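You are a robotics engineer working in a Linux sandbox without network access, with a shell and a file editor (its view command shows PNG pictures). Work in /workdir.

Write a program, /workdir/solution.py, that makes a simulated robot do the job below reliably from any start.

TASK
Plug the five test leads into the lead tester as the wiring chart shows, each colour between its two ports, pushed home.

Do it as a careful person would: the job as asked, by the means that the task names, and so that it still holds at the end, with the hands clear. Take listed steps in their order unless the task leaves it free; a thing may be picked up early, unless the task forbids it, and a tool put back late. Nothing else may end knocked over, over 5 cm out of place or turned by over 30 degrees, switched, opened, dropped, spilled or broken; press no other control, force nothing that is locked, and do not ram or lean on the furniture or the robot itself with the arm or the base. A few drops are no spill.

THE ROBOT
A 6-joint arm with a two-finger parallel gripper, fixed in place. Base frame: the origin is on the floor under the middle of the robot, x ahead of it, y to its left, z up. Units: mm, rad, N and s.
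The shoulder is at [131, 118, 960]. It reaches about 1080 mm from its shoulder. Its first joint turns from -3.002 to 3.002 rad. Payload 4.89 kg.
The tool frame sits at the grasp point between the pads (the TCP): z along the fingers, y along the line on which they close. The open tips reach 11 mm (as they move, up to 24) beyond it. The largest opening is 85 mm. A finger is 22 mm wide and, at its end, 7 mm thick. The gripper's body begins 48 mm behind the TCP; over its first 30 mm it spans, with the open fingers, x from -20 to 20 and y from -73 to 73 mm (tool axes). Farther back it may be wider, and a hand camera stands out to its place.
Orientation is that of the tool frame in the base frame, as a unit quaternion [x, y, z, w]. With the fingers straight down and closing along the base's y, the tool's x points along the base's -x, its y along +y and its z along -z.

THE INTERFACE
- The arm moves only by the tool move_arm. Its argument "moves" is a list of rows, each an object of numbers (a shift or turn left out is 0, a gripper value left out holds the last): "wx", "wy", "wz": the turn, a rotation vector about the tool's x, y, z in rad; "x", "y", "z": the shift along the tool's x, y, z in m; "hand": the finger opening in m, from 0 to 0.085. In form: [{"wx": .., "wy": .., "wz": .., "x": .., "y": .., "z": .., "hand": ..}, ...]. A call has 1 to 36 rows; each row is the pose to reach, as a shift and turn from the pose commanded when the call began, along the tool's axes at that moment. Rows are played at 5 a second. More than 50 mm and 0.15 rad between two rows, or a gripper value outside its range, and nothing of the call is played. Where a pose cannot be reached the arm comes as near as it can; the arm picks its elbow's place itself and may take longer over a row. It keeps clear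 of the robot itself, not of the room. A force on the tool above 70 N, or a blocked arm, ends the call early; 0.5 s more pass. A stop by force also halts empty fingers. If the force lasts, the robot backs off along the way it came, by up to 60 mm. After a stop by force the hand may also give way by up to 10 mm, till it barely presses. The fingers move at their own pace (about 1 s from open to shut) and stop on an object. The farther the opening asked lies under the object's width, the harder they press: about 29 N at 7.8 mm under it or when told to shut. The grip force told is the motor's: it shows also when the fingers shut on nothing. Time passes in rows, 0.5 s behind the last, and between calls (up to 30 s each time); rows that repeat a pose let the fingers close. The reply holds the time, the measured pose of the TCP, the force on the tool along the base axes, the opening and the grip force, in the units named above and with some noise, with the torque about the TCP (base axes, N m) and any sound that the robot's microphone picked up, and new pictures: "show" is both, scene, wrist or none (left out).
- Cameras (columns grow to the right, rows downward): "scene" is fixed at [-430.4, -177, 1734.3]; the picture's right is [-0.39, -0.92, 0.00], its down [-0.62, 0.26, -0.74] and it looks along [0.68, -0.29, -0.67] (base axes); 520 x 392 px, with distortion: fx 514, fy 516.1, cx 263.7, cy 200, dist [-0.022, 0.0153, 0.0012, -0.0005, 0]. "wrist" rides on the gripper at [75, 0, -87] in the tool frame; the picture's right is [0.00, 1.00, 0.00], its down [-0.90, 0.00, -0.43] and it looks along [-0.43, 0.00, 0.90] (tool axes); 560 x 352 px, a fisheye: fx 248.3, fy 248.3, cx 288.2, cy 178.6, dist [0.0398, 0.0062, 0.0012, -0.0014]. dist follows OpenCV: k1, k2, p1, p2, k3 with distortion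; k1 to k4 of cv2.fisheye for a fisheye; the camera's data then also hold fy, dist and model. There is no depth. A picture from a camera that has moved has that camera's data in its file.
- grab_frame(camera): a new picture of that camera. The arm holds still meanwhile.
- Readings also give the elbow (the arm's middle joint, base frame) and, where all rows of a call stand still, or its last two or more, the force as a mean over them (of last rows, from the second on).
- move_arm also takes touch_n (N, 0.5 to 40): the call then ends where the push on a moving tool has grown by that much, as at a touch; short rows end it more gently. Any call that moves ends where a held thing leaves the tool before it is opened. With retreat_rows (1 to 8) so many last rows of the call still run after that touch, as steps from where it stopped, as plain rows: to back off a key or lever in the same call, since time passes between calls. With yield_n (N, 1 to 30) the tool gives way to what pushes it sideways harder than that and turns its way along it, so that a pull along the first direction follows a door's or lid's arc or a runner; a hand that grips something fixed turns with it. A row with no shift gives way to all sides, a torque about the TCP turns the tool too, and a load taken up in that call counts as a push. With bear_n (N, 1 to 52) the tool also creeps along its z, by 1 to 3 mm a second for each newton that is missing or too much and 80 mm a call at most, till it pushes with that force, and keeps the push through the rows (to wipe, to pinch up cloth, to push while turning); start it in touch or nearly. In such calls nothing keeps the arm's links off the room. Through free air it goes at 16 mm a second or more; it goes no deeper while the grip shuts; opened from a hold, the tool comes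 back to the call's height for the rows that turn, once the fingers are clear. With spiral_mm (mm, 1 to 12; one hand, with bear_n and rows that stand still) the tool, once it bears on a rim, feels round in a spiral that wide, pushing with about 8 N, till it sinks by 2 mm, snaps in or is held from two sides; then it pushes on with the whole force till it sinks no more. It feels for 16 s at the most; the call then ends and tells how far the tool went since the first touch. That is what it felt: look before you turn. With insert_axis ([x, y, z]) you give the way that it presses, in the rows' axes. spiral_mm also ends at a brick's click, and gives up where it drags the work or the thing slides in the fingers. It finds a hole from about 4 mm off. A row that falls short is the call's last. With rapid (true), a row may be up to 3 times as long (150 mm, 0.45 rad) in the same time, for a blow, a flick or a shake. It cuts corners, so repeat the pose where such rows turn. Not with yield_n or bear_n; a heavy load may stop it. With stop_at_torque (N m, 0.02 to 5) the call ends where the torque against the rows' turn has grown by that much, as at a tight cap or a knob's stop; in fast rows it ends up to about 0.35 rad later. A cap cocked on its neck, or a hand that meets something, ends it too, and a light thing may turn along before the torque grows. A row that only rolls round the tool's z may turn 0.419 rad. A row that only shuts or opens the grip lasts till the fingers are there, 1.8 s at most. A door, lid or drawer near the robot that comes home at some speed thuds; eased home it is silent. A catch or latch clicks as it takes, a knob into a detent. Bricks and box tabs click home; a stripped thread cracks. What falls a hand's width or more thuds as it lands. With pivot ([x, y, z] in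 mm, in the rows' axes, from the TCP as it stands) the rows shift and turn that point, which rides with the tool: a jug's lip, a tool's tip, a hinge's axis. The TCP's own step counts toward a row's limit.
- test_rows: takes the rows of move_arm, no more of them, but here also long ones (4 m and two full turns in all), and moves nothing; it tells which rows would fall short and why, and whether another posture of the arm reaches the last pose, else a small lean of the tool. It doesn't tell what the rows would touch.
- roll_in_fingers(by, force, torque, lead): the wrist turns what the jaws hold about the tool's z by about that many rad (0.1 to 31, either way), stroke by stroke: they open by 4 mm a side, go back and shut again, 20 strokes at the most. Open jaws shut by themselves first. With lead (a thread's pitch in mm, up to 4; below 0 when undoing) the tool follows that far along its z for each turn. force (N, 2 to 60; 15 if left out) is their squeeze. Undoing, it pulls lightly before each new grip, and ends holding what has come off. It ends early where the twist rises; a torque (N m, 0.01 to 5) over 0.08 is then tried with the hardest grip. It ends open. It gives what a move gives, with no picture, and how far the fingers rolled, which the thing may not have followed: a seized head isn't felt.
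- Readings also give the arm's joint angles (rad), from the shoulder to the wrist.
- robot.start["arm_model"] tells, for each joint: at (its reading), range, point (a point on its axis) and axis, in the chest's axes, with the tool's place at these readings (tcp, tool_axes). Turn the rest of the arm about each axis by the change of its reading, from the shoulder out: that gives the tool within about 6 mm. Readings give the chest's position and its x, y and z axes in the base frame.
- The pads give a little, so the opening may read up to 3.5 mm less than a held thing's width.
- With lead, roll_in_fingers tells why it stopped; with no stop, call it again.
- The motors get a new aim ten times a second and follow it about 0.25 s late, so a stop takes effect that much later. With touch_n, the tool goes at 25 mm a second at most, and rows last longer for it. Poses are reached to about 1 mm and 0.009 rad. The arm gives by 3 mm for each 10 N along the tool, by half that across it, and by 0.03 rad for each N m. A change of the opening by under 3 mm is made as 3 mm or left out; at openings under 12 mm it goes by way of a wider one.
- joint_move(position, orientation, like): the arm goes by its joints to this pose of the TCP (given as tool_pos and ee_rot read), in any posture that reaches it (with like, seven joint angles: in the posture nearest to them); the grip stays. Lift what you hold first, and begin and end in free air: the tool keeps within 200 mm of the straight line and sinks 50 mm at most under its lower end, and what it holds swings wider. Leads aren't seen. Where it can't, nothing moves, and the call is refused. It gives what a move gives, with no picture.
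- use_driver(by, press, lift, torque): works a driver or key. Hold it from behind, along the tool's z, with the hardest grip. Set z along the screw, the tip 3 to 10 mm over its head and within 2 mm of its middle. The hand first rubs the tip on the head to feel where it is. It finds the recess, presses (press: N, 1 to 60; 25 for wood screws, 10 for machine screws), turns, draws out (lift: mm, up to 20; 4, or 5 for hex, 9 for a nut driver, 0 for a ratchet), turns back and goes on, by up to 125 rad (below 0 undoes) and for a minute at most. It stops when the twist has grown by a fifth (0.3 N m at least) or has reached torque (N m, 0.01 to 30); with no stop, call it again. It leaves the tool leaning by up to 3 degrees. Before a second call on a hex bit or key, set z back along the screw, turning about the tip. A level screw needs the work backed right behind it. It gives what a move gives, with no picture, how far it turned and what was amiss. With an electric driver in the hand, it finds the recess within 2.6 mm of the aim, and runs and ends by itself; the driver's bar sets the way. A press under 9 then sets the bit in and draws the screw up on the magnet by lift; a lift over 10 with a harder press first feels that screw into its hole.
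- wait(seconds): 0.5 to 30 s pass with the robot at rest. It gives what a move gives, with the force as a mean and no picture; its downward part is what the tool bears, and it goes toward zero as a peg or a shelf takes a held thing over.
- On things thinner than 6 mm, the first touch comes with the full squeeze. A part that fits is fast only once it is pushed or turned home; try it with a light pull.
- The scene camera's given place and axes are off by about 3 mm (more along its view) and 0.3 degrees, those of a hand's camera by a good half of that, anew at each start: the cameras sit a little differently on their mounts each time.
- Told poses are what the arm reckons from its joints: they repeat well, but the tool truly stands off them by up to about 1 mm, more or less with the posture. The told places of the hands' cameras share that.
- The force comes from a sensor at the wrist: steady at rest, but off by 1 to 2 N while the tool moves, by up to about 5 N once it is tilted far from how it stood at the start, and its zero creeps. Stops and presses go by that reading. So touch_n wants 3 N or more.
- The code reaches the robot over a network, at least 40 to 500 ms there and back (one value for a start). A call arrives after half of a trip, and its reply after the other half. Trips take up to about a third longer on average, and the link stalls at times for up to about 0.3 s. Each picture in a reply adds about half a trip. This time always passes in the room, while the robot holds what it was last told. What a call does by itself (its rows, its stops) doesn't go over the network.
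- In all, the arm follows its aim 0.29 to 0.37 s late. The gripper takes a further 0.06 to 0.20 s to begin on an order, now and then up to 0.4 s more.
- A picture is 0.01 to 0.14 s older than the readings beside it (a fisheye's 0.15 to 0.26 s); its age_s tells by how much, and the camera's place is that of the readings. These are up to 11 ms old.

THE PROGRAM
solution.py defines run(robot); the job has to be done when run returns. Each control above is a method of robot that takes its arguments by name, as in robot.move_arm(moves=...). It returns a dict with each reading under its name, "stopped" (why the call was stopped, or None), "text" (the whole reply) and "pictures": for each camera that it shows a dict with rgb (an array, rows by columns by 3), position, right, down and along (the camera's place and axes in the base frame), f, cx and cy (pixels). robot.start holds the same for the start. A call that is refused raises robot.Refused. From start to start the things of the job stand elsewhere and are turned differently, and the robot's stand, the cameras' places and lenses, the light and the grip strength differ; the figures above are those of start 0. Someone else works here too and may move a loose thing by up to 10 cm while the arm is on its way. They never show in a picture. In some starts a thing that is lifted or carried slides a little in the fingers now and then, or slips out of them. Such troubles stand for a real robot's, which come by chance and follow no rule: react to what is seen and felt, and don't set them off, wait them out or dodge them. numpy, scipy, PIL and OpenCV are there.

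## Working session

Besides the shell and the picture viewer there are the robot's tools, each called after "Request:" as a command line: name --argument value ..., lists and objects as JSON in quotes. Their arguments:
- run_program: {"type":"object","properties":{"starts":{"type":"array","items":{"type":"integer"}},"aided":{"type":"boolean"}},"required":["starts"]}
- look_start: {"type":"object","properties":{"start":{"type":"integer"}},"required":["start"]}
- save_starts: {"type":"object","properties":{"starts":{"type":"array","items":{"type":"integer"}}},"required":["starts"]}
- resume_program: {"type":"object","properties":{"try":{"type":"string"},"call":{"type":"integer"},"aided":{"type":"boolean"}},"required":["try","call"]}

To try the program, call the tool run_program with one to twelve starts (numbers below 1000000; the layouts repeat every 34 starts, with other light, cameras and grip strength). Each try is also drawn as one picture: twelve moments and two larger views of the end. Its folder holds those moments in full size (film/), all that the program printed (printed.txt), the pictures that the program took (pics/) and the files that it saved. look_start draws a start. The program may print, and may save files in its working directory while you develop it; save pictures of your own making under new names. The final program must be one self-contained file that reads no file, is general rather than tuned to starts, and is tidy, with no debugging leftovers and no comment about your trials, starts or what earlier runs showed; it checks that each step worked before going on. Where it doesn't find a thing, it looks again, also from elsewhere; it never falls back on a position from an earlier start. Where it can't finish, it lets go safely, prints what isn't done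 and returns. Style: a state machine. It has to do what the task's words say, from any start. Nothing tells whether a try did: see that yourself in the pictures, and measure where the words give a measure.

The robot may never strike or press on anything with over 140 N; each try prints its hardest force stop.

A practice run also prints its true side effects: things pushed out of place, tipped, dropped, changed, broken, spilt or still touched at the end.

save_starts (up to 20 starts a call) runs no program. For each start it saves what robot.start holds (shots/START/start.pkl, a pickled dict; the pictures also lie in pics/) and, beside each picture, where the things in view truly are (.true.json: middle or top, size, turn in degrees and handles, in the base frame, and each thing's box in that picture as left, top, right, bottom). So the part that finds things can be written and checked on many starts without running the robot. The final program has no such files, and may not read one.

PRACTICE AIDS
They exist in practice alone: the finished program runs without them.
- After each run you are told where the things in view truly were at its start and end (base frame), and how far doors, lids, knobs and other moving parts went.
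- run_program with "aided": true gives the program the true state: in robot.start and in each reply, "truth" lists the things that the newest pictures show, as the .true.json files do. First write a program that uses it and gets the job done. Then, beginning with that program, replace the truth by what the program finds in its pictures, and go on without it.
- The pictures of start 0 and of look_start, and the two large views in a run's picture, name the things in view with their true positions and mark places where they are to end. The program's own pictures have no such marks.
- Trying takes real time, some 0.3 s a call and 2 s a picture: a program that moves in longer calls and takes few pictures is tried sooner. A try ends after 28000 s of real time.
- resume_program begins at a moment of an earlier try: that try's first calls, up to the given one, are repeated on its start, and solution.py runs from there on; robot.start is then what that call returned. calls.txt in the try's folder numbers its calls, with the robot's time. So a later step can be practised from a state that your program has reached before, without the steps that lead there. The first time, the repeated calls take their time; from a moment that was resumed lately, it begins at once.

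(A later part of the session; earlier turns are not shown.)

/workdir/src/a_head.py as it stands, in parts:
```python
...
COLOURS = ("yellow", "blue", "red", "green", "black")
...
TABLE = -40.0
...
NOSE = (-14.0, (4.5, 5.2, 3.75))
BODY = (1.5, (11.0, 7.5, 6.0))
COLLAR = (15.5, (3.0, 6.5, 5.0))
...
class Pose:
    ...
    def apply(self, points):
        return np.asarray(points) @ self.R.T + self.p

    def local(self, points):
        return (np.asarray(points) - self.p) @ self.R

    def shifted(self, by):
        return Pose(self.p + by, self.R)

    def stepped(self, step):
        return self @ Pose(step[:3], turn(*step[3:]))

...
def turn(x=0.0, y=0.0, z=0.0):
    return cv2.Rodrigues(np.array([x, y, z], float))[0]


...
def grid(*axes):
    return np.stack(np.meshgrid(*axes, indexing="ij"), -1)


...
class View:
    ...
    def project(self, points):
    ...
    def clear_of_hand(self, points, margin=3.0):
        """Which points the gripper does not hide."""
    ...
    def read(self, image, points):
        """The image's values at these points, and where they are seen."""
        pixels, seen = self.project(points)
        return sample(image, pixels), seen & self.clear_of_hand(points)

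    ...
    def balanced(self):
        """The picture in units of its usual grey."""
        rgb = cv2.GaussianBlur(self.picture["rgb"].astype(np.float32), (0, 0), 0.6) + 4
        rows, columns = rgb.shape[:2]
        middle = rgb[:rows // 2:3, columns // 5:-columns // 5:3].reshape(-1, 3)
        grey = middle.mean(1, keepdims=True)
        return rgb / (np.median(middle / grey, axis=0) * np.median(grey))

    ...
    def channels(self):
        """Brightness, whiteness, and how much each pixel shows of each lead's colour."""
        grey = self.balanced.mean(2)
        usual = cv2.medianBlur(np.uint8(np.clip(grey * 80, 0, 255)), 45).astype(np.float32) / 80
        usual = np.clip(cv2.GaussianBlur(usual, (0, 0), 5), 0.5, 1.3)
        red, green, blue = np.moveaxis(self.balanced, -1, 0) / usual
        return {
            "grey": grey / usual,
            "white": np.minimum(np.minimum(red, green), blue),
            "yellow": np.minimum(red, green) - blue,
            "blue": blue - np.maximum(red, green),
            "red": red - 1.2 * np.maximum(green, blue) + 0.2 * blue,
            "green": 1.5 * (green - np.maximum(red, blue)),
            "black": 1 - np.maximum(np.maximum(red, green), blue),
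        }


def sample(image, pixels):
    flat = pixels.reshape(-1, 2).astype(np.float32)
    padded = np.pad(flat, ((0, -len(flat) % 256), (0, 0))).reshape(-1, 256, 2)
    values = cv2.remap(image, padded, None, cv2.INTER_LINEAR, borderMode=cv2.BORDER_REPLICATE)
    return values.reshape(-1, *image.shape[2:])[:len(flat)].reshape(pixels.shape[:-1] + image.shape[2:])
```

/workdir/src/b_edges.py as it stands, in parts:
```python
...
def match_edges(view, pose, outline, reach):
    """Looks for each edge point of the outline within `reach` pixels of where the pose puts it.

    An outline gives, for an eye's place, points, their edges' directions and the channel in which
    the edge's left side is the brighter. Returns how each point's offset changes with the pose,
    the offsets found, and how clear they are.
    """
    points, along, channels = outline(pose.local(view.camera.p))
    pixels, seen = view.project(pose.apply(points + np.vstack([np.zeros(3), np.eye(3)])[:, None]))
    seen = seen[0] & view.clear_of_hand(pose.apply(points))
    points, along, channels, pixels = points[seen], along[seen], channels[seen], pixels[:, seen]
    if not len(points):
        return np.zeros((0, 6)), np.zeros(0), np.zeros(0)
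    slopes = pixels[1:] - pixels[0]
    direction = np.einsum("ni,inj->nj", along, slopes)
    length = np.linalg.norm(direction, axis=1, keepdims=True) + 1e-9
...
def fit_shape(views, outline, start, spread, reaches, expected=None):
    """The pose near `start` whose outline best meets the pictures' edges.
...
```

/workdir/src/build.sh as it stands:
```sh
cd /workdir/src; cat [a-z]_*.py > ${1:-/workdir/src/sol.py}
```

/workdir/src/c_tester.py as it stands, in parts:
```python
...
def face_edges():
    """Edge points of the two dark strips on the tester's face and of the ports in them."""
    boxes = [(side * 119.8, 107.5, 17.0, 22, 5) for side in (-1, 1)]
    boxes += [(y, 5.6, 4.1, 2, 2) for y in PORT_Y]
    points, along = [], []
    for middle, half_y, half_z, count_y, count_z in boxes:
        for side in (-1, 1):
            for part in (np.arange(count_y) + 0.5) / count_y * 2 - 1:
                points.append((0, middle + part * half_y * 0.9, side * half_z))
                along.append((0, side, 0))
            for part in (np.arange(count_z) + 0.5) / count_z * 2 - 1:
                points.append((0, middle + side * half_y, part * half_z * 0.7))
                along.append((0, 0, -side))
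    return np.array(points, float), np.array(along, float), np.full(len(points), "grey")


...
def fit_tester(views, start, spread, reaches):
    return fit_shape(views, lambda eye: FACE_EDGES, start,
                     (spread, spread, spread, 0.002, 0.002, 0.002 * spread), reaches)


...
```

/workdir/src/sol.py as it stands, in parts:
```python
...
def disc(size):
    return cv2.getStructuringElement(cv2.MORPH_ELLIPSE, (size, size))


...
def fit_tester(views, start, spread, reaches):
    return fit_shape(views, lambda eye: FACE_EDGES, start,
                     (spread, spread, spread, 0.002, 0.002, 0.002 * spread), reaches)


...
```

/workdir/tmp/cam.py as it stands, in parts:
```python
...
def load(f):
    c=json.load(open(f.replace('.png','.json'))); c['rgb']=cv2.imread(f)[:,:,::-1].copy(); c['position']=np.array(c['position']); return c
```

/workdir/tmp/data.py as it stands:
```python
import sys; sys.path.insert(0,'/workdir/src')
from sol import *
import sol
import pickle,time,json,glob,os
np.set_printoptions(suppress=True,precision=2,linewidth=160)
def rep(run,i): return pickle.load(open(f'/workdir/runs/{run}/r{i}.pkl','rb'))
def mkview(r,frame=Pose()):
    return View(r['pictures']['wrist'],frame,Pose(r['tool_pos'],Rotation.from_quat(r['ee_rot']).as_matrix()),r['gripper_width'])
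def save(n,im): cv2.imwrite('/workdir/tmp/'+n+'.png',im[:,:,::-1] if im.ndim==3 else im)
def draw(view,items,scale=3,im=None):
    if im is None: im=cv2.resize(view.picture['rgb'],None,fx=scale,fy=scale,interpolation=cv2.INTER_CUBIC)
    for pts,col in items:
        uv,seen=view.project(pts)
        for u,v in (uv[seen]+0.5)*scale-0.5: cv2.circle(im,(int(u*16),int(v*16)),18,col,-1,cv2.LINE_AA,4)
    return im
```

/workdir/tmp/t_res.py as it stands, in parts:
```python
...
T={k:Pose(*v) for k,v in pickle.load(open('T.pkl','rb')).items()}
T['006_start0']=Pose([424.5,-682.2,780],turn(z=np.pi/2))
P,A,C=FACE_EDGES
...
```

View /workdir/tmp/a.png

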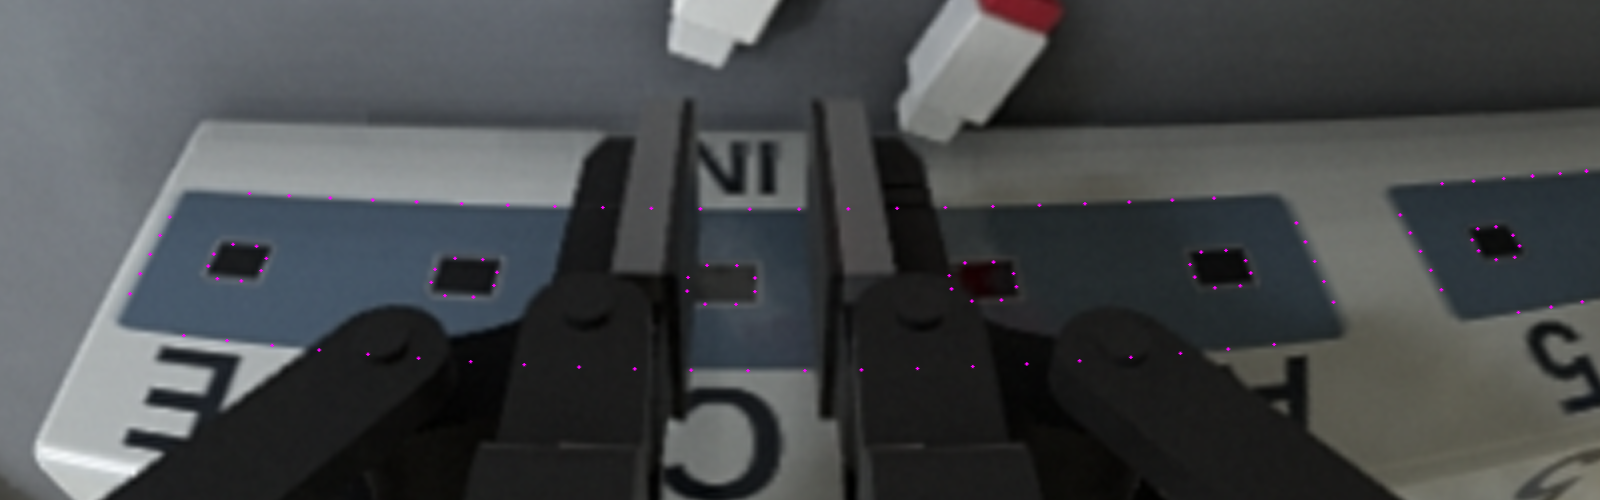

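```bash
cd /workdir/src; python3 - <<'E'
import re
s=open('a_head.py').read()
old=s[s.index('        grey = self.balanced.mean(2)\n        usual'):s.index('        red, green, blue = np.moveaxis')]
new='''        grey = self.balanced.mean(2)
        plain = np.float32((np.ptp(self.balanced, axis=2) < 0.15) & (grey > 0.5) & (grey < 1.35))
        usual = ((cv2.GaussianBlur(plain * grey, (0, 0), 14) + 0.02)
                 / (cv2.GaussianBlur(plain, (0, 0), 14) + 0.02))
'''
s=s.replace(old,new); open('a_head.py','w').write(s)
s=open('b_edges.py').read()
s=s.replace("outline(pose.local(view.camera.p))","outline(pose.local(view.camera.p), pose.R[2])")
s=s.replace("An outline gives, for an eye's place, points, their edges' directions and the channel in which\n    the edge's left side is the brighter.","For an eye's place and an upward direction, an outline gives points, their edges' directions\n    and the channel in which each edge's left side is the brighter.")
open('b_edges.py','w').write(s)
s=open('c_tester.py').read()
s=s.replace("lambda eye: FACE","lambda eye, up: FACE").replace("(y, 5.6, 4.1, 2, 2)","(y, 5.45, 3.95, 2, 2)")
open('c_tester.py','w').write(s)
E
cat > d_plugs.py <<'E'
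# ---------------------------------------------------------------- plugs

def plug_edges():
    """Points on the edges of a plug's three boxes, with the two faces that meet there."""
    rows = []
    for part, (middle, half) in enumerate((NOSE, BODY, COLLAR)):
        for first, second, length in ((0, 1, 2), (1, 2, 0), (2, 0, 1)):
            count = 2 * max(1, round(half[length] / 3.5))
            for a, b, place in itertools.product((-1, 1), (-1, 1), (np.arange(count) + 0.5) / count * 2 - 1):
                one, other, along = np.eye(3)[[first, second, length]] * [[a], [b], [place]]
                rows.append(((one + other + along) * half + [middle, 0, 0], one, other, part))
    return tuple(np.array(column) for column in zip(*rows))


PLUG_EDGES = plug_edges()


def ray_span(points, eye, box, grow):
    """Where the lines from points (0) to the eye (1) enter and leave a box."""
    ray = eye - points + 1e-9
    ends = (np.multiply.outer((-1, 1), np.add(box[1], grow))[:, None] + [box[0], 0, 0] - points) / ray
    return ends.min(0).max(1), ends.max(0).min(1)


def plug_outline(colour, with_nose=True):
    points, one, other, part = PLUG_EDGES
    along = np.cross(one, other)
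    channels = np.where(part == 2, colour, "white")

    def outline(eye, up):
        sight = eye - points
        sight /= np.linalg.norm(sight, axis=1, keepdims=True)
        facing = np.stack([(sight * one).sum(1), (sight * other).sum(1)])
        sign = (facing[0] > 0) * 1.0 - (facing[1] > 0)
        lighter = (one - other) @ up
        crease = (facing.min(0) > 0.25) & (part == 1) & (np.abs(lighter) > 0.5)
        sign[crease] = np.sign(lighter[crease])
        for index, box in enumerate((NOSE, BODY, COLLAR)):
            if index == 0 and not with_nose:
                sign[part == 0] = 0
                continue
            enter, leave = ray_span(points, eye, box, 0.3)
            crossed = (part != index) & (enter < leave)
            white_on_white = (part < 2) & (index < 2)
            sign[crossed & (white_on_white | (leave > 0.008))] = 0
        keep = sign != 0
        return points[keep], along[keep] * sign[keep, None], channels[keep]

    return outline


@dataclass
class Plug:
    colour: str
    pose: Pose
    quality: float

    @property
    def roll(self):
        """How far it is rolled off its wide side, within a quarter turn either way."""
        return (np.arctan2(self.pose.R[2, 1], self.pose.R[2, 2]) + np.pi / 2) % np.pi - np.pi / 2


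def upright(pose):
    """A plug looks and fits the same upside down."""
    return pose if pose.R[2, 2] >= 0 else pose.stepped(np.array([0, 0, 0, np.pi, 0, 0]))


def colour_mask(view, colour):
    low, high = (0.38, 0.55) if colour == "black" else (0.12, 0.35)
    return np.clip((view.channels[colour] - low) / (high - low), 0, 1)


def plug_guesses(view, colours, most=3):
    """Places where the view shows a white body next to a collar, as (colour, pose on the table)."""
    step = 1.5
    plane = grid(np.arange(-45, 420, step), np.arange(-440, 440, step), [TABLE + 6])[:, :, 0]
    masks = [np.clip((view.channels["white"] - 1.05) / 0.3, 0, 1)] + [colour_mask(view, c) for c in colours]
    pixels, seen = view.project(plane)
    seen &= view.clear_of_hand(plane)
    white, *collars = (sample(mask, pixels) * np.float32(seen) for mask in masks)
    span = np.arange(-27, 27.1, step)
    headings = np.radians(np.arange(0, 360, 12))
    scores = np.zeros((len(colours),) + white.shape, np.float32)
    chosen = np.zeros(scores.shape, int)
    for index, heading in enumerate(headings):
        x, y, _ = np.moveaxis(grid(span, span, [0])[:, :, 0] @ turn(z=heading), -1, 0)
        body = ((abs(x - 1) < 10) & (abs(y) < 6.5)) | ((abs(x + 13) < 4) & (abs(y) < 4))
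        around = (abs(x + 5) < 20) & (abs(y) < 15) & ((abs(y) > 11) | (x < -21))
        collar = (abs(x - 16) < 2.5) & (abs(y) < 5.5)
        shape = cv2.filter2D(white, -1, np.float32(body / body.sum() - 0.6 * around / around.sum()))
        for k, mask in enumerate(collars):
            score = np.maximum(shape, 0) * cv2.filter2D(mask, -1, np.float32(collar / collar.sum()))
            chosen[k][score > scores[k]] = index
            scores[k] = np.maximum(scores[k], score)
    guesses = []
    for colour, score, heading in zip(colours, scores, chosen):
        for _ in range(most):
            _, best, _, (column, row) = cv2.minMaxLoc(score)
            if best < 0.16:
                break
            guesses.append((best, colour, Pose(plane[row, column], turn(z=headings[heading[row, column]]))))
            cv2.circle(score, (column, row), int(10 / step), 0, -1)
    return guesses


def fit_plug(views, colour, starts, reaches=(4, 3, 2.5, 2, 1.5, 1.5)):
    """The best fit of a plug from several starting poses; None if the views don't show one."""
    outline = plug_outline(colour)
    spread = (6, 6, 6, 0.3, 0.15, 0.3)
    rough = sorted((fit_shape(views, outline, start, spread, reaches[:3]) for start in starts),
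                   key=lambda fit: -fit.quality)
    best = max((fit_shape(views, outline, fit.pose, spread, reaches[2:]) for fit in rough[:3]),
               key=lambda fit: fit.quality)
    return Plug(colour, upright(best.pose), best.quality)


def starts_along_ray(view, pose):
    """A guess on the table, also raised towards the camera and rolled."""
    ray = view.camera.p - pose.p
    raised = [pose.shifted(ray * height / ray[2]) for height in (0, 10, 22, 35)]
    rolled = [raised[0].shifted(ray * 2 / ray[2]).stepped(np.array([0, 0, 0, roll, 0, 0]))
              for roll in (-0.75, 0.75, np.pi / 2)]
    return raised + rolled


E
sh build.sh; cat > /workdir/tmp/t_plug.py <<'E'
from data import *
T={k:Pose(*v) for k,v in pickle.load(open('T.pkl','rb')).items()}
def truth(r,F):
    return [(t['name'].split()[0],F.local(t['centre']),t['yaw'],t['tilt']) for t in r['truth'] if t['name'].endswith('plug')]
ims=[]
for run in T:
    F=T[run]; rs=[rep(run,i) for i in (2,3,4)]; vs=[mkview(r,F) for r in rs]
    t=time.time(); gs=[(v,g) for v in vs for g in plug_guesses(v,COLOURS)]; t1=time.time()-t
    gs.sort(key=lambda x:-x[1][0]); found=[]
    for v,(sc,c,p) in gs:
        if any(f.colour==c and np.linalg.norm(v.project(f.pose.p)[0]-v.project(p.p)[0])<7 for f in found): continue
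        f=fit_plug(vs,c,starts_along_ray(v,p)); f.sc=sc; found.append(f)
    print(run,len(gs),round(t1,1),round(time.time()-t,1))
    tr=truth(rs[1],F)+truth(rs[0],F)+truth(rs[2],F)
    for f in found:
        c,p,yaw,tilt=min([x for x in tr if x[0]==f.colour],key=lambda x:np.linalg.norm(x[1]-f.pose.p))
        print(f'  {f.colour:6s} sc {f.sc:.2f} q {f.quality:.2f} p {f.pose.p} err {f.pose.p-p} head {np.degrees(f.pose.heading):.0f} ({(yaw+90)%180-90:.0f}) pitch {np.degrees(np.arcsin(f.pose.R[2,0])):.0f} ({tilt-90}) roll {np.degrees(f.roll):.0f}')
    v=vs[1]; ims.append(draw(v,[(f.pose.apply(plug_outline(f.colour)(f.pose.local(v.camera.p),f.pose.R[2])[0]),(255,0,255) if f.quality>0.45 else (0,255,255)) for f in found],2)[:440,200:1000])
save('a',np.vstack([np.hstack(ims[i:i+2]) for i in (0,2,4)]))
E
cd /workdir/tmp; python3 t_plug.py
```

```text
008_start3 45 4.2 5.2
  blue   sc 1.00 q 0.78 p [  66.4  -219.85  -34.88] err [ 1.74 -0.12 -3.58] head 4 (4) pitch -1 (0) roll -1
  red    sc 1.00 q 0.77 p [ 84.64 104.63 -31.84] err [ 2.05  0.35 -1.51] head -21 (41) pitch -0 (0) roll 90
  yellow sc 1.00 q 0.72 p [  64.46 -109.61  -34.19] err [ 1.82  0.11 -2.87] head 21 (20) pitch -1 (0) roll -3
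  blue   sc 1.00 q 0.76 p [  69.91 -265.82  -35.  ] err [ 2.24 -0.09 -3.7 ] head 5 (4) pitch 0 (0) roll 0
  yellow sc 0.99 q 0.73 p [ 28.78 -81.09 -33.69] err [ 2.15  0.64 -2.34] head 21 (21) pitch -1 (0) roll -0
  red    sc 0.96 q 0.53 p [179.79 361.12 -14.2 ] err [ 80.2  219.84  16.13] head 90 (59) pitch -6 (0) roll 9
  red    sc 0.95 q 0.77 p [101.27 141.39 -32.23] err [ 1.68  0.1  -1.9 ] head -41 (59) pitch 0 (0) roll 90
  green  sc 0.95 q 0.72 p [ 24.97  46.15 -33.56] err [ 2.37  0.88 -2.2 ] head -8 (-7) pitch -1 (0) roll -0
  green  sc 0.78 q 0.71 p [ 19.44   3.8  -33.64] err [ 1.83  0.53 -2.28] head -2 (-1) pitch -2 (0) roll -3
  black  sc 0.75 q 0.71 p [ 69.25 221.6  -33.18] err [ 2.68  0.33 -1.82] head -29 (-27) pitch -0 (0) roll 1
  black  sc 0.75 q 0.74 p [ 90.31 262.25 -33.  ] err [ 1.75 -0.03 -1.65] head -28 (-27) pitch -0 (0) roll 0
  black  sc 0.67 q 0.37 p [-41.95 235.31 -29.11] err [-108.52   14.04    2.25] head 86 (-27) pitch 7 (0) roll 36
  black  sc 0.62 q 0.25 p [ 21.89  45.16 -32.27] err [ -44.68 -176.11   -0.91] head -139 (-27) pitch 3 (0) roll 36
  black  sc 0.61 q 0.26 p [ 18.89   2.62 -32.73] err [ -47.69 -218.66   -1.37] head -130 (-27) pitch -4 (0) roll 48
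  yellow sc 0.60 q 0.18 p [ 235.48 -385.74  -25.52] err [ 172.85 -276.01    5.8 ] head 99 (20) pitch -2 (0) roll -3
  green  sc 0.36 q 0.36 p [ 25.18   3.7  -33.91] err [ 7.57  0.43 -2.55] head -1 (-1) pitch -2 (0) roll -3
  red    sc 0.33 q 0.29 p [ 92.64 101.07 -31.42] err [10.05 -3.21 -1.09] head -31 (41) pitch 8 (0) roll 89
008_start8 45 4.1 5.2
  yellow sc 1.00 q 0.77 p [131.17 -68.08 -34.12] err [ 0.18  0.4  -2.25] head -23 (-23) pitch -1 (0) roll -5
  blue   sc 1.00 q 0.79 p [  75.45 -168.59  -34.18] err [ 0.29 -0.01 -2.15] head -22 (-23) pitch 1 (0) roll -3
  blue   sc 1.00 q 0.84 p [  57.64 -210.84  -34.22] err [ 0.41  0.77 -2.13] head -22 (-23) pitch 2 (0) roll -3
  yellow sc 1.00 q 0.71 p [ 113.38 -110.47  -34.14] err [ 0.32  0.04 -2.21] head -23 (-23) pitch -0 (0) roll -5
  red    sc 1.00 q 0.72 p [ 40.53 118.37 -33.91] err [ 0.85 -0.   -2.2 ] head -24 (-24) pitch 1 (0) roll -1
  green  sc 1.00 q 0.74 p [101.99  45.66 -34.12] err [ 0.19  0.19 -2.36] head 12 (11) pitch 1 (0) roll -2
  green  sc 1.00 q 0.79 p [111.26   0.77 -33.91] err [ 0.38  0.29 -2.11] head 11 (11) pitch 1 (0) roll -1
  red    sc 0.97 q 0.44 p [176.06 343.78   2.75] err [136.38 225.41  34.46] head -88 (-24) pitch -12 (0) roll 1
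  red    sc 0.94 q 0.73 p [ 22.08  76.56 -33.89] err [ 1.33  0.23 -2.11] head -24 (-24) pitch 1 (0) roll 1
  red    sc 0.79 q 0.35 p [ 97.77  43.63 -32.75] err [ 77.02 -32.71  -0.98] head -151 (-24) pitch -4 (0) roll 31
  yellow sc 0.71 q 0.15 p [ 210.42 -312.56  -37.28] err [  97.36 -202.05   -5.34] head 70 (-23) pitch -0 (0) roll 8
  yellow sc 0.65 q 0.20 p [ 242.52 -393.01  -32.82] err [ 129.45 -282.5    -0.88] head 118 (-23) pitch -8 (0) roll -26
  green  sc 0.64 q 0.26 p [158.21  53.38 -31.16] err [56.41  7.91  0.59] head -155 (11) pitch 8 (0) roll 40
  black  sc 0.62 q 0.78 p [166.95  99.66 -33.71] err [ 0.24  0.08 -2.06] head -4 (-4) pitch 1 (0) roll -1
  black  sc 0.60 q 0.40 p [164.19  54.65 -33.39] err [ 1.4   1.07 -1.68] head -11 (-4) pitch -0 (0) roll 5
  black  sc 0.59 q 0.26 p [ 21.25  77.79 -32.92] err [-141.54   24.22   -1.21] head -150 (-4) pitch -7 (0) roll 36
  black  sc 0.58 q 0.33 p [-43.01 241.75 -30.43] err [-209.72  142.17    1.22] head 71 (-4) pitch 13 (0) roll 41
  black  sc 0.52 q 0.26 p [ 40.29 119.1  -34.89] err [-126.42   19.52   -3.24] head -88 (-4) pitch 8 (0) roll -88
  black  sc 0.48 q 0.25 p [110.96  -1.58 -31.96] err [-51.82 -55.15  -0.26] head -126 (-4) pitch 7 (0) roll 39
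  blue   sc 0.33 q 0.24 p [ 218.62 -295.53  -30.84] err [161.39 -83.93   1.25] head 99 (-23) pitch -14 (0) roll -33
008_start17 45 3.8 4.9
  green  sc 1.00 q 0.73 p [ 53.17  31.16 -34.33] err [ 1.28  0.87 -0.74] head 14 (14) pitch -0 (0) roll -1
  red    sc 1.00 q 0.74 p [ 78.02  79.46 -34.46] err [ 1.15  1.17 -0.89] head 40 (39) pitch -1 (0) roll -0
  yellow sc 1.00 q 0.73 p [ 48.2  -63.59 -33.71] err [ 1.28  1.13 -0.12] head -22 (-22) pitch -0 (0) roll 5
  blue   sc 1.00 q 0.77 p [ 106.45 -203.    -34.22] err [ 1.48  0.7  -0.68] head 26 (26) pitch 3 (-2) roll -2
  red    sc 0.99 q 0.79 p [ 27.23 120.23 -34.7 ] err [ 1.37  0.95 -1.09] head 30 (31) pitch -0 (0) roll 2
  blue   sc 0.99 q 0.73 p [ 124.4  -244.15  -34.35] err [ 1.42  0.55 -0.82] head 30 (28) pitch 1 (0) roll -5
  yellow sc 0.99 q 0.78 p [  28.13 -105.01  -33.95] err [ 1.2   0.72 -0.35] head -24 (-24) pitch -0 (0) roll 2
  green  sc 0.99 q 0.79 p [ 64.49 -13.39 -34.29] err [ 1.59  0.32 -0.71] head 14 (14) pitch 0 (0) roll -2
  red    sc 0.97 q 0.50 p [178.55 351.73 -11.76] err [152.7  232.46  21.86] head -88 (31) pitch -0 (0) roll -7
  black  sc 0.80 q 0.69 p [ 49.29 232.86 -34.9 ] err [ 1.48  1.58 -1.3 ] head -9 (-7) pitch -0 (0) roll 0
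  black  sc 0.75 q 0.76 p [ 38.7  189.06 -33.87] err [ 0.87  0.78 -1.27] head -12 (-11) pitch 3 (-3) roll -0
  black  sc 0.71 q 0.23 p [  20.39 -104.89  -34.98] err [ -17.44 -293.17   -2.37] head -165 (-11) pitch -14 (-3) roll 14
  yellow sc 0.58 q 0.19 p [ 241.85 -390.78  -33.17] err [ 214.92 -285.06    0.44] head 119 (-24) pitch -9 (0) roll -25
  red    sc 0.57 q 0.18 p [148.11 240.61 -35.12] err [122.26 121.34  -1.51] head -38 (31) pitch -10 (0) roll -39
  black  sc 0.52 q 0.23 p [193.99 162.2  -37.52] err [156.16 -26.08  -4.92] head -110 (-11) pitch -3 (-3) roll 35
  black  sc 0.48 q 0.34 p [ 22.08 118.65 -36.23] err [-15.75 -69.63  -3.63] head -113 (-11) pitch 0 (-3) roll 25
  red    sc 0.48 q 0.22 p [230.35 229.79 -33.32] err [153.48 151.5    0.25] head -174 (39) pitch -15 (0) roll -86
  black  sc 0.47 q 0.28 p [  32.25 -101.66  -30.17] err [  -5.58 -289.94    2.43] head -114 (-11) pitch 3 (-3) roll -38
  green  sc 0.38 q 0.23 p [ 57.18  40.61 -26.77] err [ 5.29 10.32  6.83] head -25 (14) pitch -3 (0) roll 86
  blue   sc 0.35 q 0.48 p [ 123.86 -241.41  -31.14] err [0.88 3.29 2.39] head 15 (28) pitch -13 (0) roll -8
008_start21 45 3.8 4.7
  blue   sc 1.00 q 0.76 p [  54.75 -212.07  -34.02] err [ 2.81  0.89 -1.37] head 11 (10) pitch 1 (0) roll -1
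  yellow sc 1.00 q 0.74 p [ 85.42 -86.58 -33.41] err [ 2.44  1.39 -0.85] head 31 (31) pitch -1 (0) roll -3
  yellow sc 1.00 q 0.70 p [ 108.94 -126.21  -33.65] err [ 2.97  1.77 -1.08] head 31 (31) pitch -0 (0) roll -4
  green  sc 1.00 q 0.73 p [ 66.88 -20.75 -33.35] err [ 1.88  2.21 -0.81] head 36 (36) pitch 0 (0) roll 3
  blue   sc 1.00 q 0.78 p [  46.56 -166.48  -33.45] err [ 2.61  1.48 -0.81] head 10 (10) pitch 0 (0) roll -2
  green  sc 1.00 q 0.70 p [ 43.41  21.12 -33.37] err [ 2.4   1.08 -0.84] head 41 (41) pitch 0 (0) roll -1
  red    sc 0.96 q 0.57 p [178.38 356.92  -8.67] err [121.33 233.88  23.79] head -87 (-18) pitch -23 (0) roll -8
  red    sc 0.88 q 0.65 p [ 48.07 109.01 -32.46] err [ 2.03  0.97 -0.98] head -22 (-22) pitch 4 (-3) roll -4
  red    sc 0.87 q 0.63 p [ 58.78 124.75 -33.62] err [ 1.73  1.72 -1.16] head -18 (-18) pitch -0 (0) roll -2
  yellow sc 0.85 q 0.14 p [ 211.13 -284.76    0.45] err [ 105.16 -156.78   33.02] head -81 (31) pitch -0 (0) roll 11
  red    sc 0.76 q 0.19 p [ 220.9  -313.98  -38.32] err [ 174.86 -422.02   -6.84] head 112 (-22) pitch -3 (-3) roll -37
  yellow sc 0.69 q 0.18 p [ 217.06 -313.46  -36.7 ] err [ 111.09 -185.48   -4.13] head 75 (31) pitch -2 (0) roll 5
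  black  sc 0.65 q 0.76 p [137.57 227.64 -32.89] err [ 2.49  1.63 -0.55] head -8 (-8) pitch 0 (0) roll 1
  black  sc 0.65 q 0.74 p [131.34 182.73 -33.29] err [ 2.28  1.72 -0.92] head -8 (-8) pitch -0 (0) roll 3
  green  sc 0.62 q 0.47 p [238.26  83.01 -32.06] err [173.27 105.98   0.48] head 150 (36) pitch -2 (0) roll -47
  black  sc 0.58 q 0.29 p [ 48.96 114.76 -31.58] err [-80.1  -66.25   0.79] head -110 (-8) pitch -3 (0) roll -3
  black  sc 0.52 q 0.25 p [181.66 187.79 -32.73] err [52.6   6.77 -0.36] head -99 (-8) pitch -17 (0) roll -30
  blue   sc 0.48 q 0.22 p [ 110.8  -136.96  -36.96] err [66.84 31.   -4.32] head -88 (10) pitch -3 (0) roll -46
  green  sc 0.36 q 0.43 p [ 42.01  23.42 -33.11] err [ 1.    3.37 -0.58] head 33 (41) pitch 1 (0) roll 14
008_start26 45 3.7 4.8
  yellow sc 1.00 q 0.69 p [  32.57 -117.61  -33.63] err [ 2.63  0.22 -1.7 ] head -5 (-5) pitch 1 (0) roll -1
  yellow sc 1.00 q 0.65 p [ 35.08 -71.53 -33.28] err [ 2.96  0.3  -1.35] head -5 (-5) pitch -0 (0) roll 0
  red    sc 1.00 q 0.76 p [146.45  49.4  -32.83] err [ 1.86  0.67 -0.98] head 9 (9) pitch -0 (0) roll 0
  green  sc 1.00 q 0.73 p [ 57.1   23.43 -33.04] err [ 1.6   0.36 -1.12] head 2 (2) pitch -1 (0) roll -0
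  green  sc 1.00 q 0.72 p [ 56.38 -22.2  -33.1 ] err [ 2.07 -0.28 -1.18] head 2 (2) pitch -0 (0) roll 1
  blue   sc 1.00 q 0.83 p [ 180.28 -189.68  -34.54] err [ 2.62 -0.28 -2.75] head 33 (35) pitch -2 (0) roll -5
  blue   sc 1.00 q 0.76 p [ 155.38 -151.38  -33.95] err [ 2.57 -0.08 -2.13] head 36 (36) pitch 1 (-1) roll -3
  red    sc 1.00 q 0.80 p [142.83   3.13 -32.77] err [ 1.42  0.39 -0.92] head 14 (14) pitch -0 (0) roll 1
  red    sc 0.95 q 0.43 p [183.97 372.99 -29.93] err [ 39.37 324.26   1.91] head -89 (9) pitch -6 (0) roll -34
  black  sc 0.79 q 0.70 p [ 26.07 214.01 -32.48] err [ 1.83 -0.19 -0.51] head 13 (12) pitch -3 (0) roll 1
  black  sc 0.71 q 0.71 p [ 34.97 169.53 -33.  ] err [ 0.91  0.37 -1.04] head 12 (12) pitch -3 (0) roll 3
  black  sc 0.70 q 0.31 p [-41.72 241.96 -29.06] err [-65.97  27.76   2.92] head 77 (12) pitch 19 (0) roll -86
  yellow sc 0.65 q 0.26 p [ 154.48 -146.73  -34.46] err [124.54 -28.9   -2.53] head 79 (-5) pitch 1 (0) roll -15
  green  sc 0.62 q 0.25 p [145.2   -4.58 -34.23] err [90.88 17.35 -2.31] head -102 (2) pitch -8 (0) roll 28
  green  sc 0.58 q 0.24 p [147.12   8.4  -37.19] err [ 91.63 -14.68  -5.26] head 101 (2) pitch -2 (0) roll 0
  black  sc 0.53 q 0.22 p [  34.26 -113.29  -31.6 ] err [   0.19 -282.45    0.36] head -103 (12) pitch 2 (0) roll -48
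  yellow sc 0.48 q 0.27 p [  40.16 -118.23  -34.03] err [10.22 -0.41 -2.1 ] head 7 (-5) pitch 4 (0) roll -89
  black  sc 0.46 q 0.20 p [  25.88 -112.71  -27.75] err [  -8.18 -281.87    4.22] head -95 (12) pitch 0 (0) roll -55
  red    sc 0.42 q 0.31 p [151.56   7.17 -29.65] err [10.15  4.43  2.2 ] head 17 (14) pitch 6 (0) roll -53
  red    sc 0.39 q 0.27 p [156.07  52.34 -29.02] err [11.48  3.61  2.83] head 11 (9) pitch -4 (0) roll -51
  blue   sc 0.33 q 0.80 p [ 180.2  -189.49  -34.33] err [ 2.54 -0.08 -2.54] head 33 (35) pitch -2 (0) roll -4
  blue   sc 0.31 q 0.23 p [ 162.45 -152.95  -32.15] err [ 9.64 -1.64 -0.34] head 69 (36) pitch 2 (-1) roll 82
008_start31 45 3.6 4.7
  red    sc 1.00 q 0.75 p [128.49  43.86 -33.62] err [ 1.96  1.89 -1.11] head 3 (3) pitch 0 (0) roll 1
  red    sc 1.00 q 0.77 p [126.1   89.47 -33.71] err [ 1.6  1.5 -1.2] head 3 (3) pitch 1 (0) roll -4
  blue   sc 1.00 q 0.81 p [ 165.24 -199.86  -34.56] err [ 1.61  1.16 -2.06] head 6 (6) pitch 2 (0) roll -4
  yellow sc 1.00 q 0.71 p [  70.88 -112.23  -34.45] err [ 2.28  0.82 -1.96] head 13 (13) pitch 1 (0) roll -3
  yellow sc 1.00 q 0.77 p [ 59.72 -67.87 -33.93] err [ 2.15  1.2  -1.44] head 15 (14) pitch 3 (-2) roll -2
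  blue   sc 1.00 q 0.85 p [ 160.5  -153.99  -34.59] err [ 1.89  1.02 -2.09] head 6 (6) pitch 2 (0) roll -5
  green  sc 0.99 q 0.78 p [ 28.22  -1.8  -34.31] err [ 1.68  1.27 -1.82] head -28 (-28) pitch 1 (0) roll -3
  green  sc 0.99 q 0.81 p [ 50.13  38.27 -34.18] err [ 1.6   1.33 -1.68] head -28 (-28) pitch 1 (0) roll -2
  red    sc 0.77 q 0.55 p [179.33 362.42 -15.16] err [ 54.82 274.45  17.35] head 89 (3) pitch -6 (0) roll 7
  black  sc 0.74 q 0.74 p [ 43.33 192.82 -33.78] err [ 1.87  1.89 -1.28] head -0 (1) pitch 1 (0) roll 0
  black  sc 0.74 q 0.76 p [ 42.35 238.62 -33.45] err [ 1.91  1.69 -0.95] head 0 (1) pitch 0 (0) roll -1
  yellow sc 0.70 q 0.22 p [ 236.   -388.27  -32.64] err [ 167.41 -275.22   -0.15] head 116 (13) pitch -7 (0) roll -26
  yellow sc 0.68 q 0.13 p [ 199.78 -305.46  -31.07] err [ 131.19 -192.41    1.42] head 56 (13) pitch -2 (0) roll 27
  red    sc 0.67 q 0.15 p [233.31 103.16 -33.45] err [108.81  15.19  -0.94] head -99 (3) pitch 6 (0) roll 51
  black  sc 0.67 q 0.29 p [-37.8  245.21 -22.65] err [-78.24   8.28   9.86] head 88 (1) pitch 2 (0) roll 26
  red    sc 0.58 q 0.15 p [ 196.25 -278.87  -14.2 ] err [  69.73 -320.84   18.31] head 62 (3) pitch -3 (0) roll 10
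  black  sc 0.54 q 0.25 p [ 30.85   0.21 -31.26] err [ -10.61 -190.72    1.24] head -98 (1) pitch -3 (0) roll 43
  black  sc 0.52 q 0.23 p [ 52.73  39.88 -31.53] err [  11.27 -151.05    0.97] head -96 (1) pitch 1 (0) roll -41
  black  sc 0.50 q 0.29 p [-40.54  71.91 -26.33] err [ -82.   -119.02    6.17] head 96 (1) pitch 5 (0) roll 88
  green  sc 0.44 q 0.16 p [199.48 -18.01 -33.56] err [150.95 -54.94  -1.06] head -141 (-28) pitch -16 (0) roll -44
  blue   sc 0.34 q 0.26 p [ 170.95 -151.3   -34.1 ] err [12.34  3.72 -1.6 ] head 18 (6) pitch -9 (0) roll 0
  green  sc 0.32 q 0.26 p [ 32.09   2.66 -32.14] err [5.54 5.74 0.35] head -53 (-28) pitch -3 (0) roll 72
```

```bash
cd /workdir/src; python3 - <<'E'
s=open('d_plugs.py').read()
old=s[s.index('def plug_guesses'):s.index('def fit_plug')]
new='''def plug_patterns(step, headings):
    """What a plug looks like from above at each heading: its white part, and its collar."""
    span = np.arange(-27, 27.1, step)
    x, y, _ = np.stack([grid(span, span, [0]).reshape(-1, 3) @ turn(z=heading) for heading in headings]).T
    body = ((abs(x - 1) < 10) & (abs(y) < 6.5)) | ((abs(x + 13) < 4) & (abs(y) < 4))
    around = (abs(x + 5) < 20) & (abs(y) < 15) & ((abs(y) > 11) | (x < -21))
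    collar = (abs(x - 16) < 2.5) & (abs(y) < 5.5)
    body, around, collar = (np.float32(part / part.sum(0)) for part in (body, around, collar))
    return len(span), body - 0.6 * around, collar - 1.3 * around


def plug_guesses(view, colours, most=3):
    """Places where the view shows a white body next to a collar, as (score, colour, pose on the table)."""
    step, headings = 1.5, np.radians(np.arange(0, 360, 10))
    size, body, collar = plug_patterns(step, headings)
    plane = grid(np.arange(-50, 480, step), np.arange(-480, 480, step), [TABLE + 6])[:, :, 0]
    pixels, seen = view.project(plane)
    seen[seen] = view.clear_of_hand(plane[seen])
    white = sample(np.clip((view.channels["white"] - 1.05) / 0.3, 0, 1), pixels) * np.float32(seen)
    likely = (cv2.blur(white, (7, 7)) > 0.45) & (cv2.blur(white, (size, size)) < 0.65)

    def response(image, pattern, where):
        windows = np.lib.stride_tricks.sliding_window_view(np.pad(image, size // 2), (size, size))
        return np.maximum(windows[where].reshape(-1, size * size) @ pattern, 0)

    guesses = []
    for colour in colours:
        mask = sample(colour_mask(view, colour), pixels) * np.float32(seen)
        where = likely & (cv2.dilate(cv2.blur(mask, (3, 3)), disc(25)) > 0.4)
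        scores, places = response(white, body, where) * response(mask, collar, where), plane[where]
        for _ in range(most):
            if not scores.size or scores.max() < 0.14:
                break
            place, heading = np.unravel_index(scores.argmax(), scores.shape)
            guesses.append((scores.max(), colour, Pose(places[place], turn(z=headings[heading]))))
            scores[np.linalg.norm(places - places[place], axis=1) < 11] = 0
    return guesses


'''
s=s.replace(old,new); open('d_plugs.py','w').write(s)
E
sh build.sh; cd ../tmp; cat > t_mask.py <<'E'
from data import *
ims=[]
for run,i in (('006_start0',68),('006_start0',70),('008_start26',3),('008_start8',3)):
    v=mkview(rep(run,i)); ch=v.channels
    m=np.zeros(v.balanced.shape,np.uint8)+128
    for c,col in zip(COLOURS,[(255,255,0),(0,0,255),(255,0,0),(0,255,0),(0,0,0)]):
        if c!='black': m[ch[c]>0.2]=col
    b=ch['black']; m[b>0.25]=(90,90,90); m[b>0.35]=(50,50,50); m[b>0.45]=0
    g=np.minimum(1-b,1.1); bh=cv2.morphologyEx(g,cv2.MORPH_BLACKHAT,disc(11))
    ims.append(np.hstack([v.picture['rgb'],m,np.dstack([np.uint8(np.clip(255-bh*600,0,255))]*3)])[:260])
save('a',np.vstack(ims))
E
python3 t_mask.py
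```

```text
(no output)
```

View /workdir/tmp/a.png

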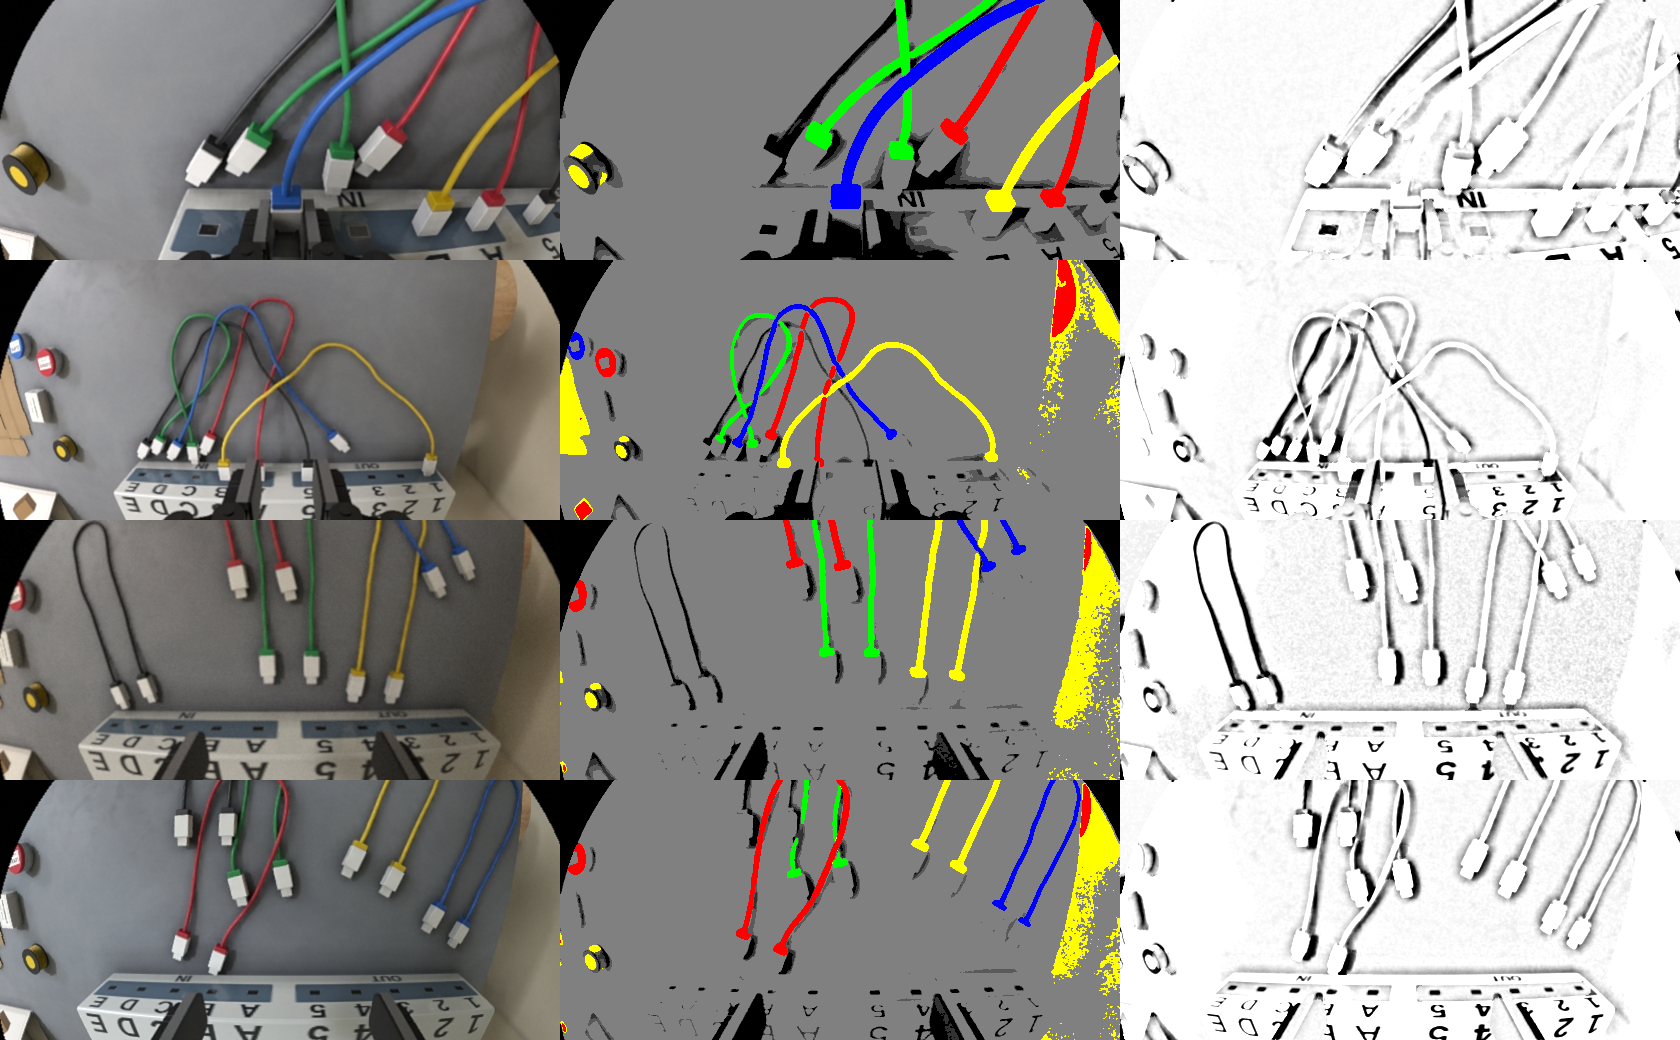

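```bash
cd /workdir/tmp; cat > t_hand.py <<'E'
from data import *
F=Pose([423,-682.6,777.8],turn(z=np.pi/2)); Ft=Pose([424.5,-682.2,780],turn(z=np.pi/2))
ims=[]
for i in [k+j for k in range(0,70,7) for j in (3,4)]:
    r=rep('006_start0',i); v=mkview(r,F); tool=v.tool
    f=fit_tester([v],Pose(),3,(4,3,2,1.5,1.5))
    t=min([t for t in r['truth'] if t['name'].endswith('plug')],key=lambda t:np.linalg.norm(np.subtract(t['centre'],r['tool_pos'])))
    c=t['name'].split()[0]; v.tool=None
    exp=Pose(tool.p+[-9.5,0,-20.5])
    out=[]
    for sp in ((4,2,1.2,0.02,0.08,0.02),(8,2,8,0.02,0.3,0.02)):
        fits=[fit_shape([v],plug_outline(c),exp.stepped(np.array([dx,0,0,0,p,0])),sp,(4,3,2,1.5,1.2,1.2),exp) for dx in (-4,0,4) for p in (-0.15,0,0.15)]
        b=max(fits,key=lambda f:f.quality)
        out.append(f'{f.pose.local(b.pose.p)-Ft.local(t["centre"])} pit {np.degrees(np.arcsin(b.pose.R[2,0])):.1f} q {b.quality:.2f}')
    print(i,c[:3],'tq %.2f'%f.quality,'rel',Ft.local(t['centre'])-Ft.local(r['tool_pos']),t['tilt']-90,'|',' | '.join(out))
    if i%7==3: ims.append(draw(v,[(b.pose.apply(plug_outline(c)(b.pose.local(v.camera.p),b.pose.R[2])[0]),(255,0,255))],5)[850:1400,1280:1600])
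save('a',np.vstack([np.hstack(ims[:5]),np.hstack(ims[5:])]))
E
python3 t_hand.py
```

```text
3 gre tq 0.86 rel [-11.4  -0.8 -21.2] 0 | [3.24 0.16 2.76] pit 1.0 q 0.46 | [-0.51  0.36 -0.17] pit -0.3 q 0.50
4 gre tq 0.82 rel [-11.   -0.5 -19.9] 1 | [ 2.19 -0.03  1.42] pit 0.7 q 0.48 | [-0.88  0.1  -0.91] pit 0.1 q 0.51
10 gre tq 0.81 rel [  0.1  -0.3 -20.4] -1 | [-15.37  -0.18   3.53] pit 3.8 q 0.29 | [-8.8  -0.5   6.97] pit 9.4 q 0.24
11 gre tq 0.76 rel [-17.4  -0.4  -6.2] -70 | [ 11.33   0.8  -11.08] pit 0.0 q 0.14 | [11.73  0.85 -8.03] pit -14.5 q 0.20
17 red tq 0.87 rel [  6.3  -0.7 -21.7] -2 | [-17.17   0.83   3.71] pit 0.6 q 0.26 | [-19.49   0.85   3.46] pit -5.0 q 0.29
18 red tq 0.79 rel [  6.2  -0.6 -22.2] -2 | [-16.03   0.49   3.94] pit 0.2 q 0.13 | [-16.7    0.64   5.3 ] pit 2.9 q 0.13
24 red tq 0.86 rel [ -9.8  -0.3 -20.9] 0 | [ 2.82 -0.16  2.7 ] pit 1.3 q 0.44 | [-4.1  -0.2  -2.75] pit -0.8 q 0.53
25 red tq 0.82 rel [-10.1  -0.8 -21.1] 0 | [2.89 0.57 2.34] pit 1.4 q 0.45 | [-2.36  0.45 -1.68] pit -0.5 q 0.46
31 bla tq 0.85 rel [ -9.7  -0.1 -20.5] 0 | [-0.1  -0.94  2.18] pit -3.9 q 0.33 | [-4.06 -0.74 -2.67] pit -0.1 q 0.48
32 bla tq 0.83 rel [ -9.9  -1.1 -20.4] 0 | [ 3.46 -0.23  1.94] pit 0.6 q 0.28 | [ 1.43 -0.49  4.23] pit -11.1 q 0.31
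38 gre tq 0.69 rel [ -7.   -0.8 -24.8] 7 | [-6.83 -0.31  7.56] pit 2.9 q 0.21 | [-1.59 -0.46  0.51] pit -10.7 q 0.42
39 gre tq 0.65 rel [ -7.1  -0.2 -24.8] 7 | [ 1.59 -1.06  6.66] pit 1.0 q 0.16 | [-1.16 -0.86  2.48] pit 6.1 q 0.25
45 yel tq 0.70 rel [ -7.4  -0.3 -22.2] -1 | [-0.   -0.26  3.29] pit -4.0 q 0.43 | [-4.16  0.24 -2.19] pit 0.9 q 0.55
46 yel tq 0.64 rel [ -7.3  -0.5 -21.4] -1 | [ 0.38 -0.08  2.74] pit -5.9 q 0.42 | [-3.53  0.1  -2.96] pit 1.2 q 0.50
52 yel tq 0.74 rel [ -6.7  -0.4 -21.6] -1 | [ 1.37 -0.83  2.97] pit -2.6 q 0.43 | [-4.84 -0.41 -3.24] pit -1.1 q 0.55
53 yel tq 0.75 rel [ -6.8  -0.7 -21.9] -1 | [ 1.13 -0.24  3.52] pit -7.6 q 0.41 | [-1.19  0.41 -0.6 ] pit 2.1 q 0.45
59 blu tq 0.62 rel [  0.4  -0.6 -21.1] -1 | [-16.41   0.54   3.76] pit 2.6 q 0.25 | [-6.91  0.27  2.36] pit -14.9 q 0.25
60 blu tq 0.53 rel [  0.7  -1.  -20.5] -1 | [-7.57  0.68  2.3 ] pit -0.4 q 0.15 | [-5.75  0.92  0.06] pit -0.2 q 0.22
66 blu tq 0.64 rel [  0.2  -0.4 -19.6] -16 | [-3.28 -0.81  2.21] pit 0.9 q 0.37 | [-0.91 -0.51  6.14] pit -7.3 q 0.41
67 blu tq 0.49 rel [  0.2  -0.7 -19.7] -15 | [-2.85 -0.51  1.95] pit 3.7 q 0.39 | [-1.76 -0.52  5.15] pit -6.8 q 0.45
```

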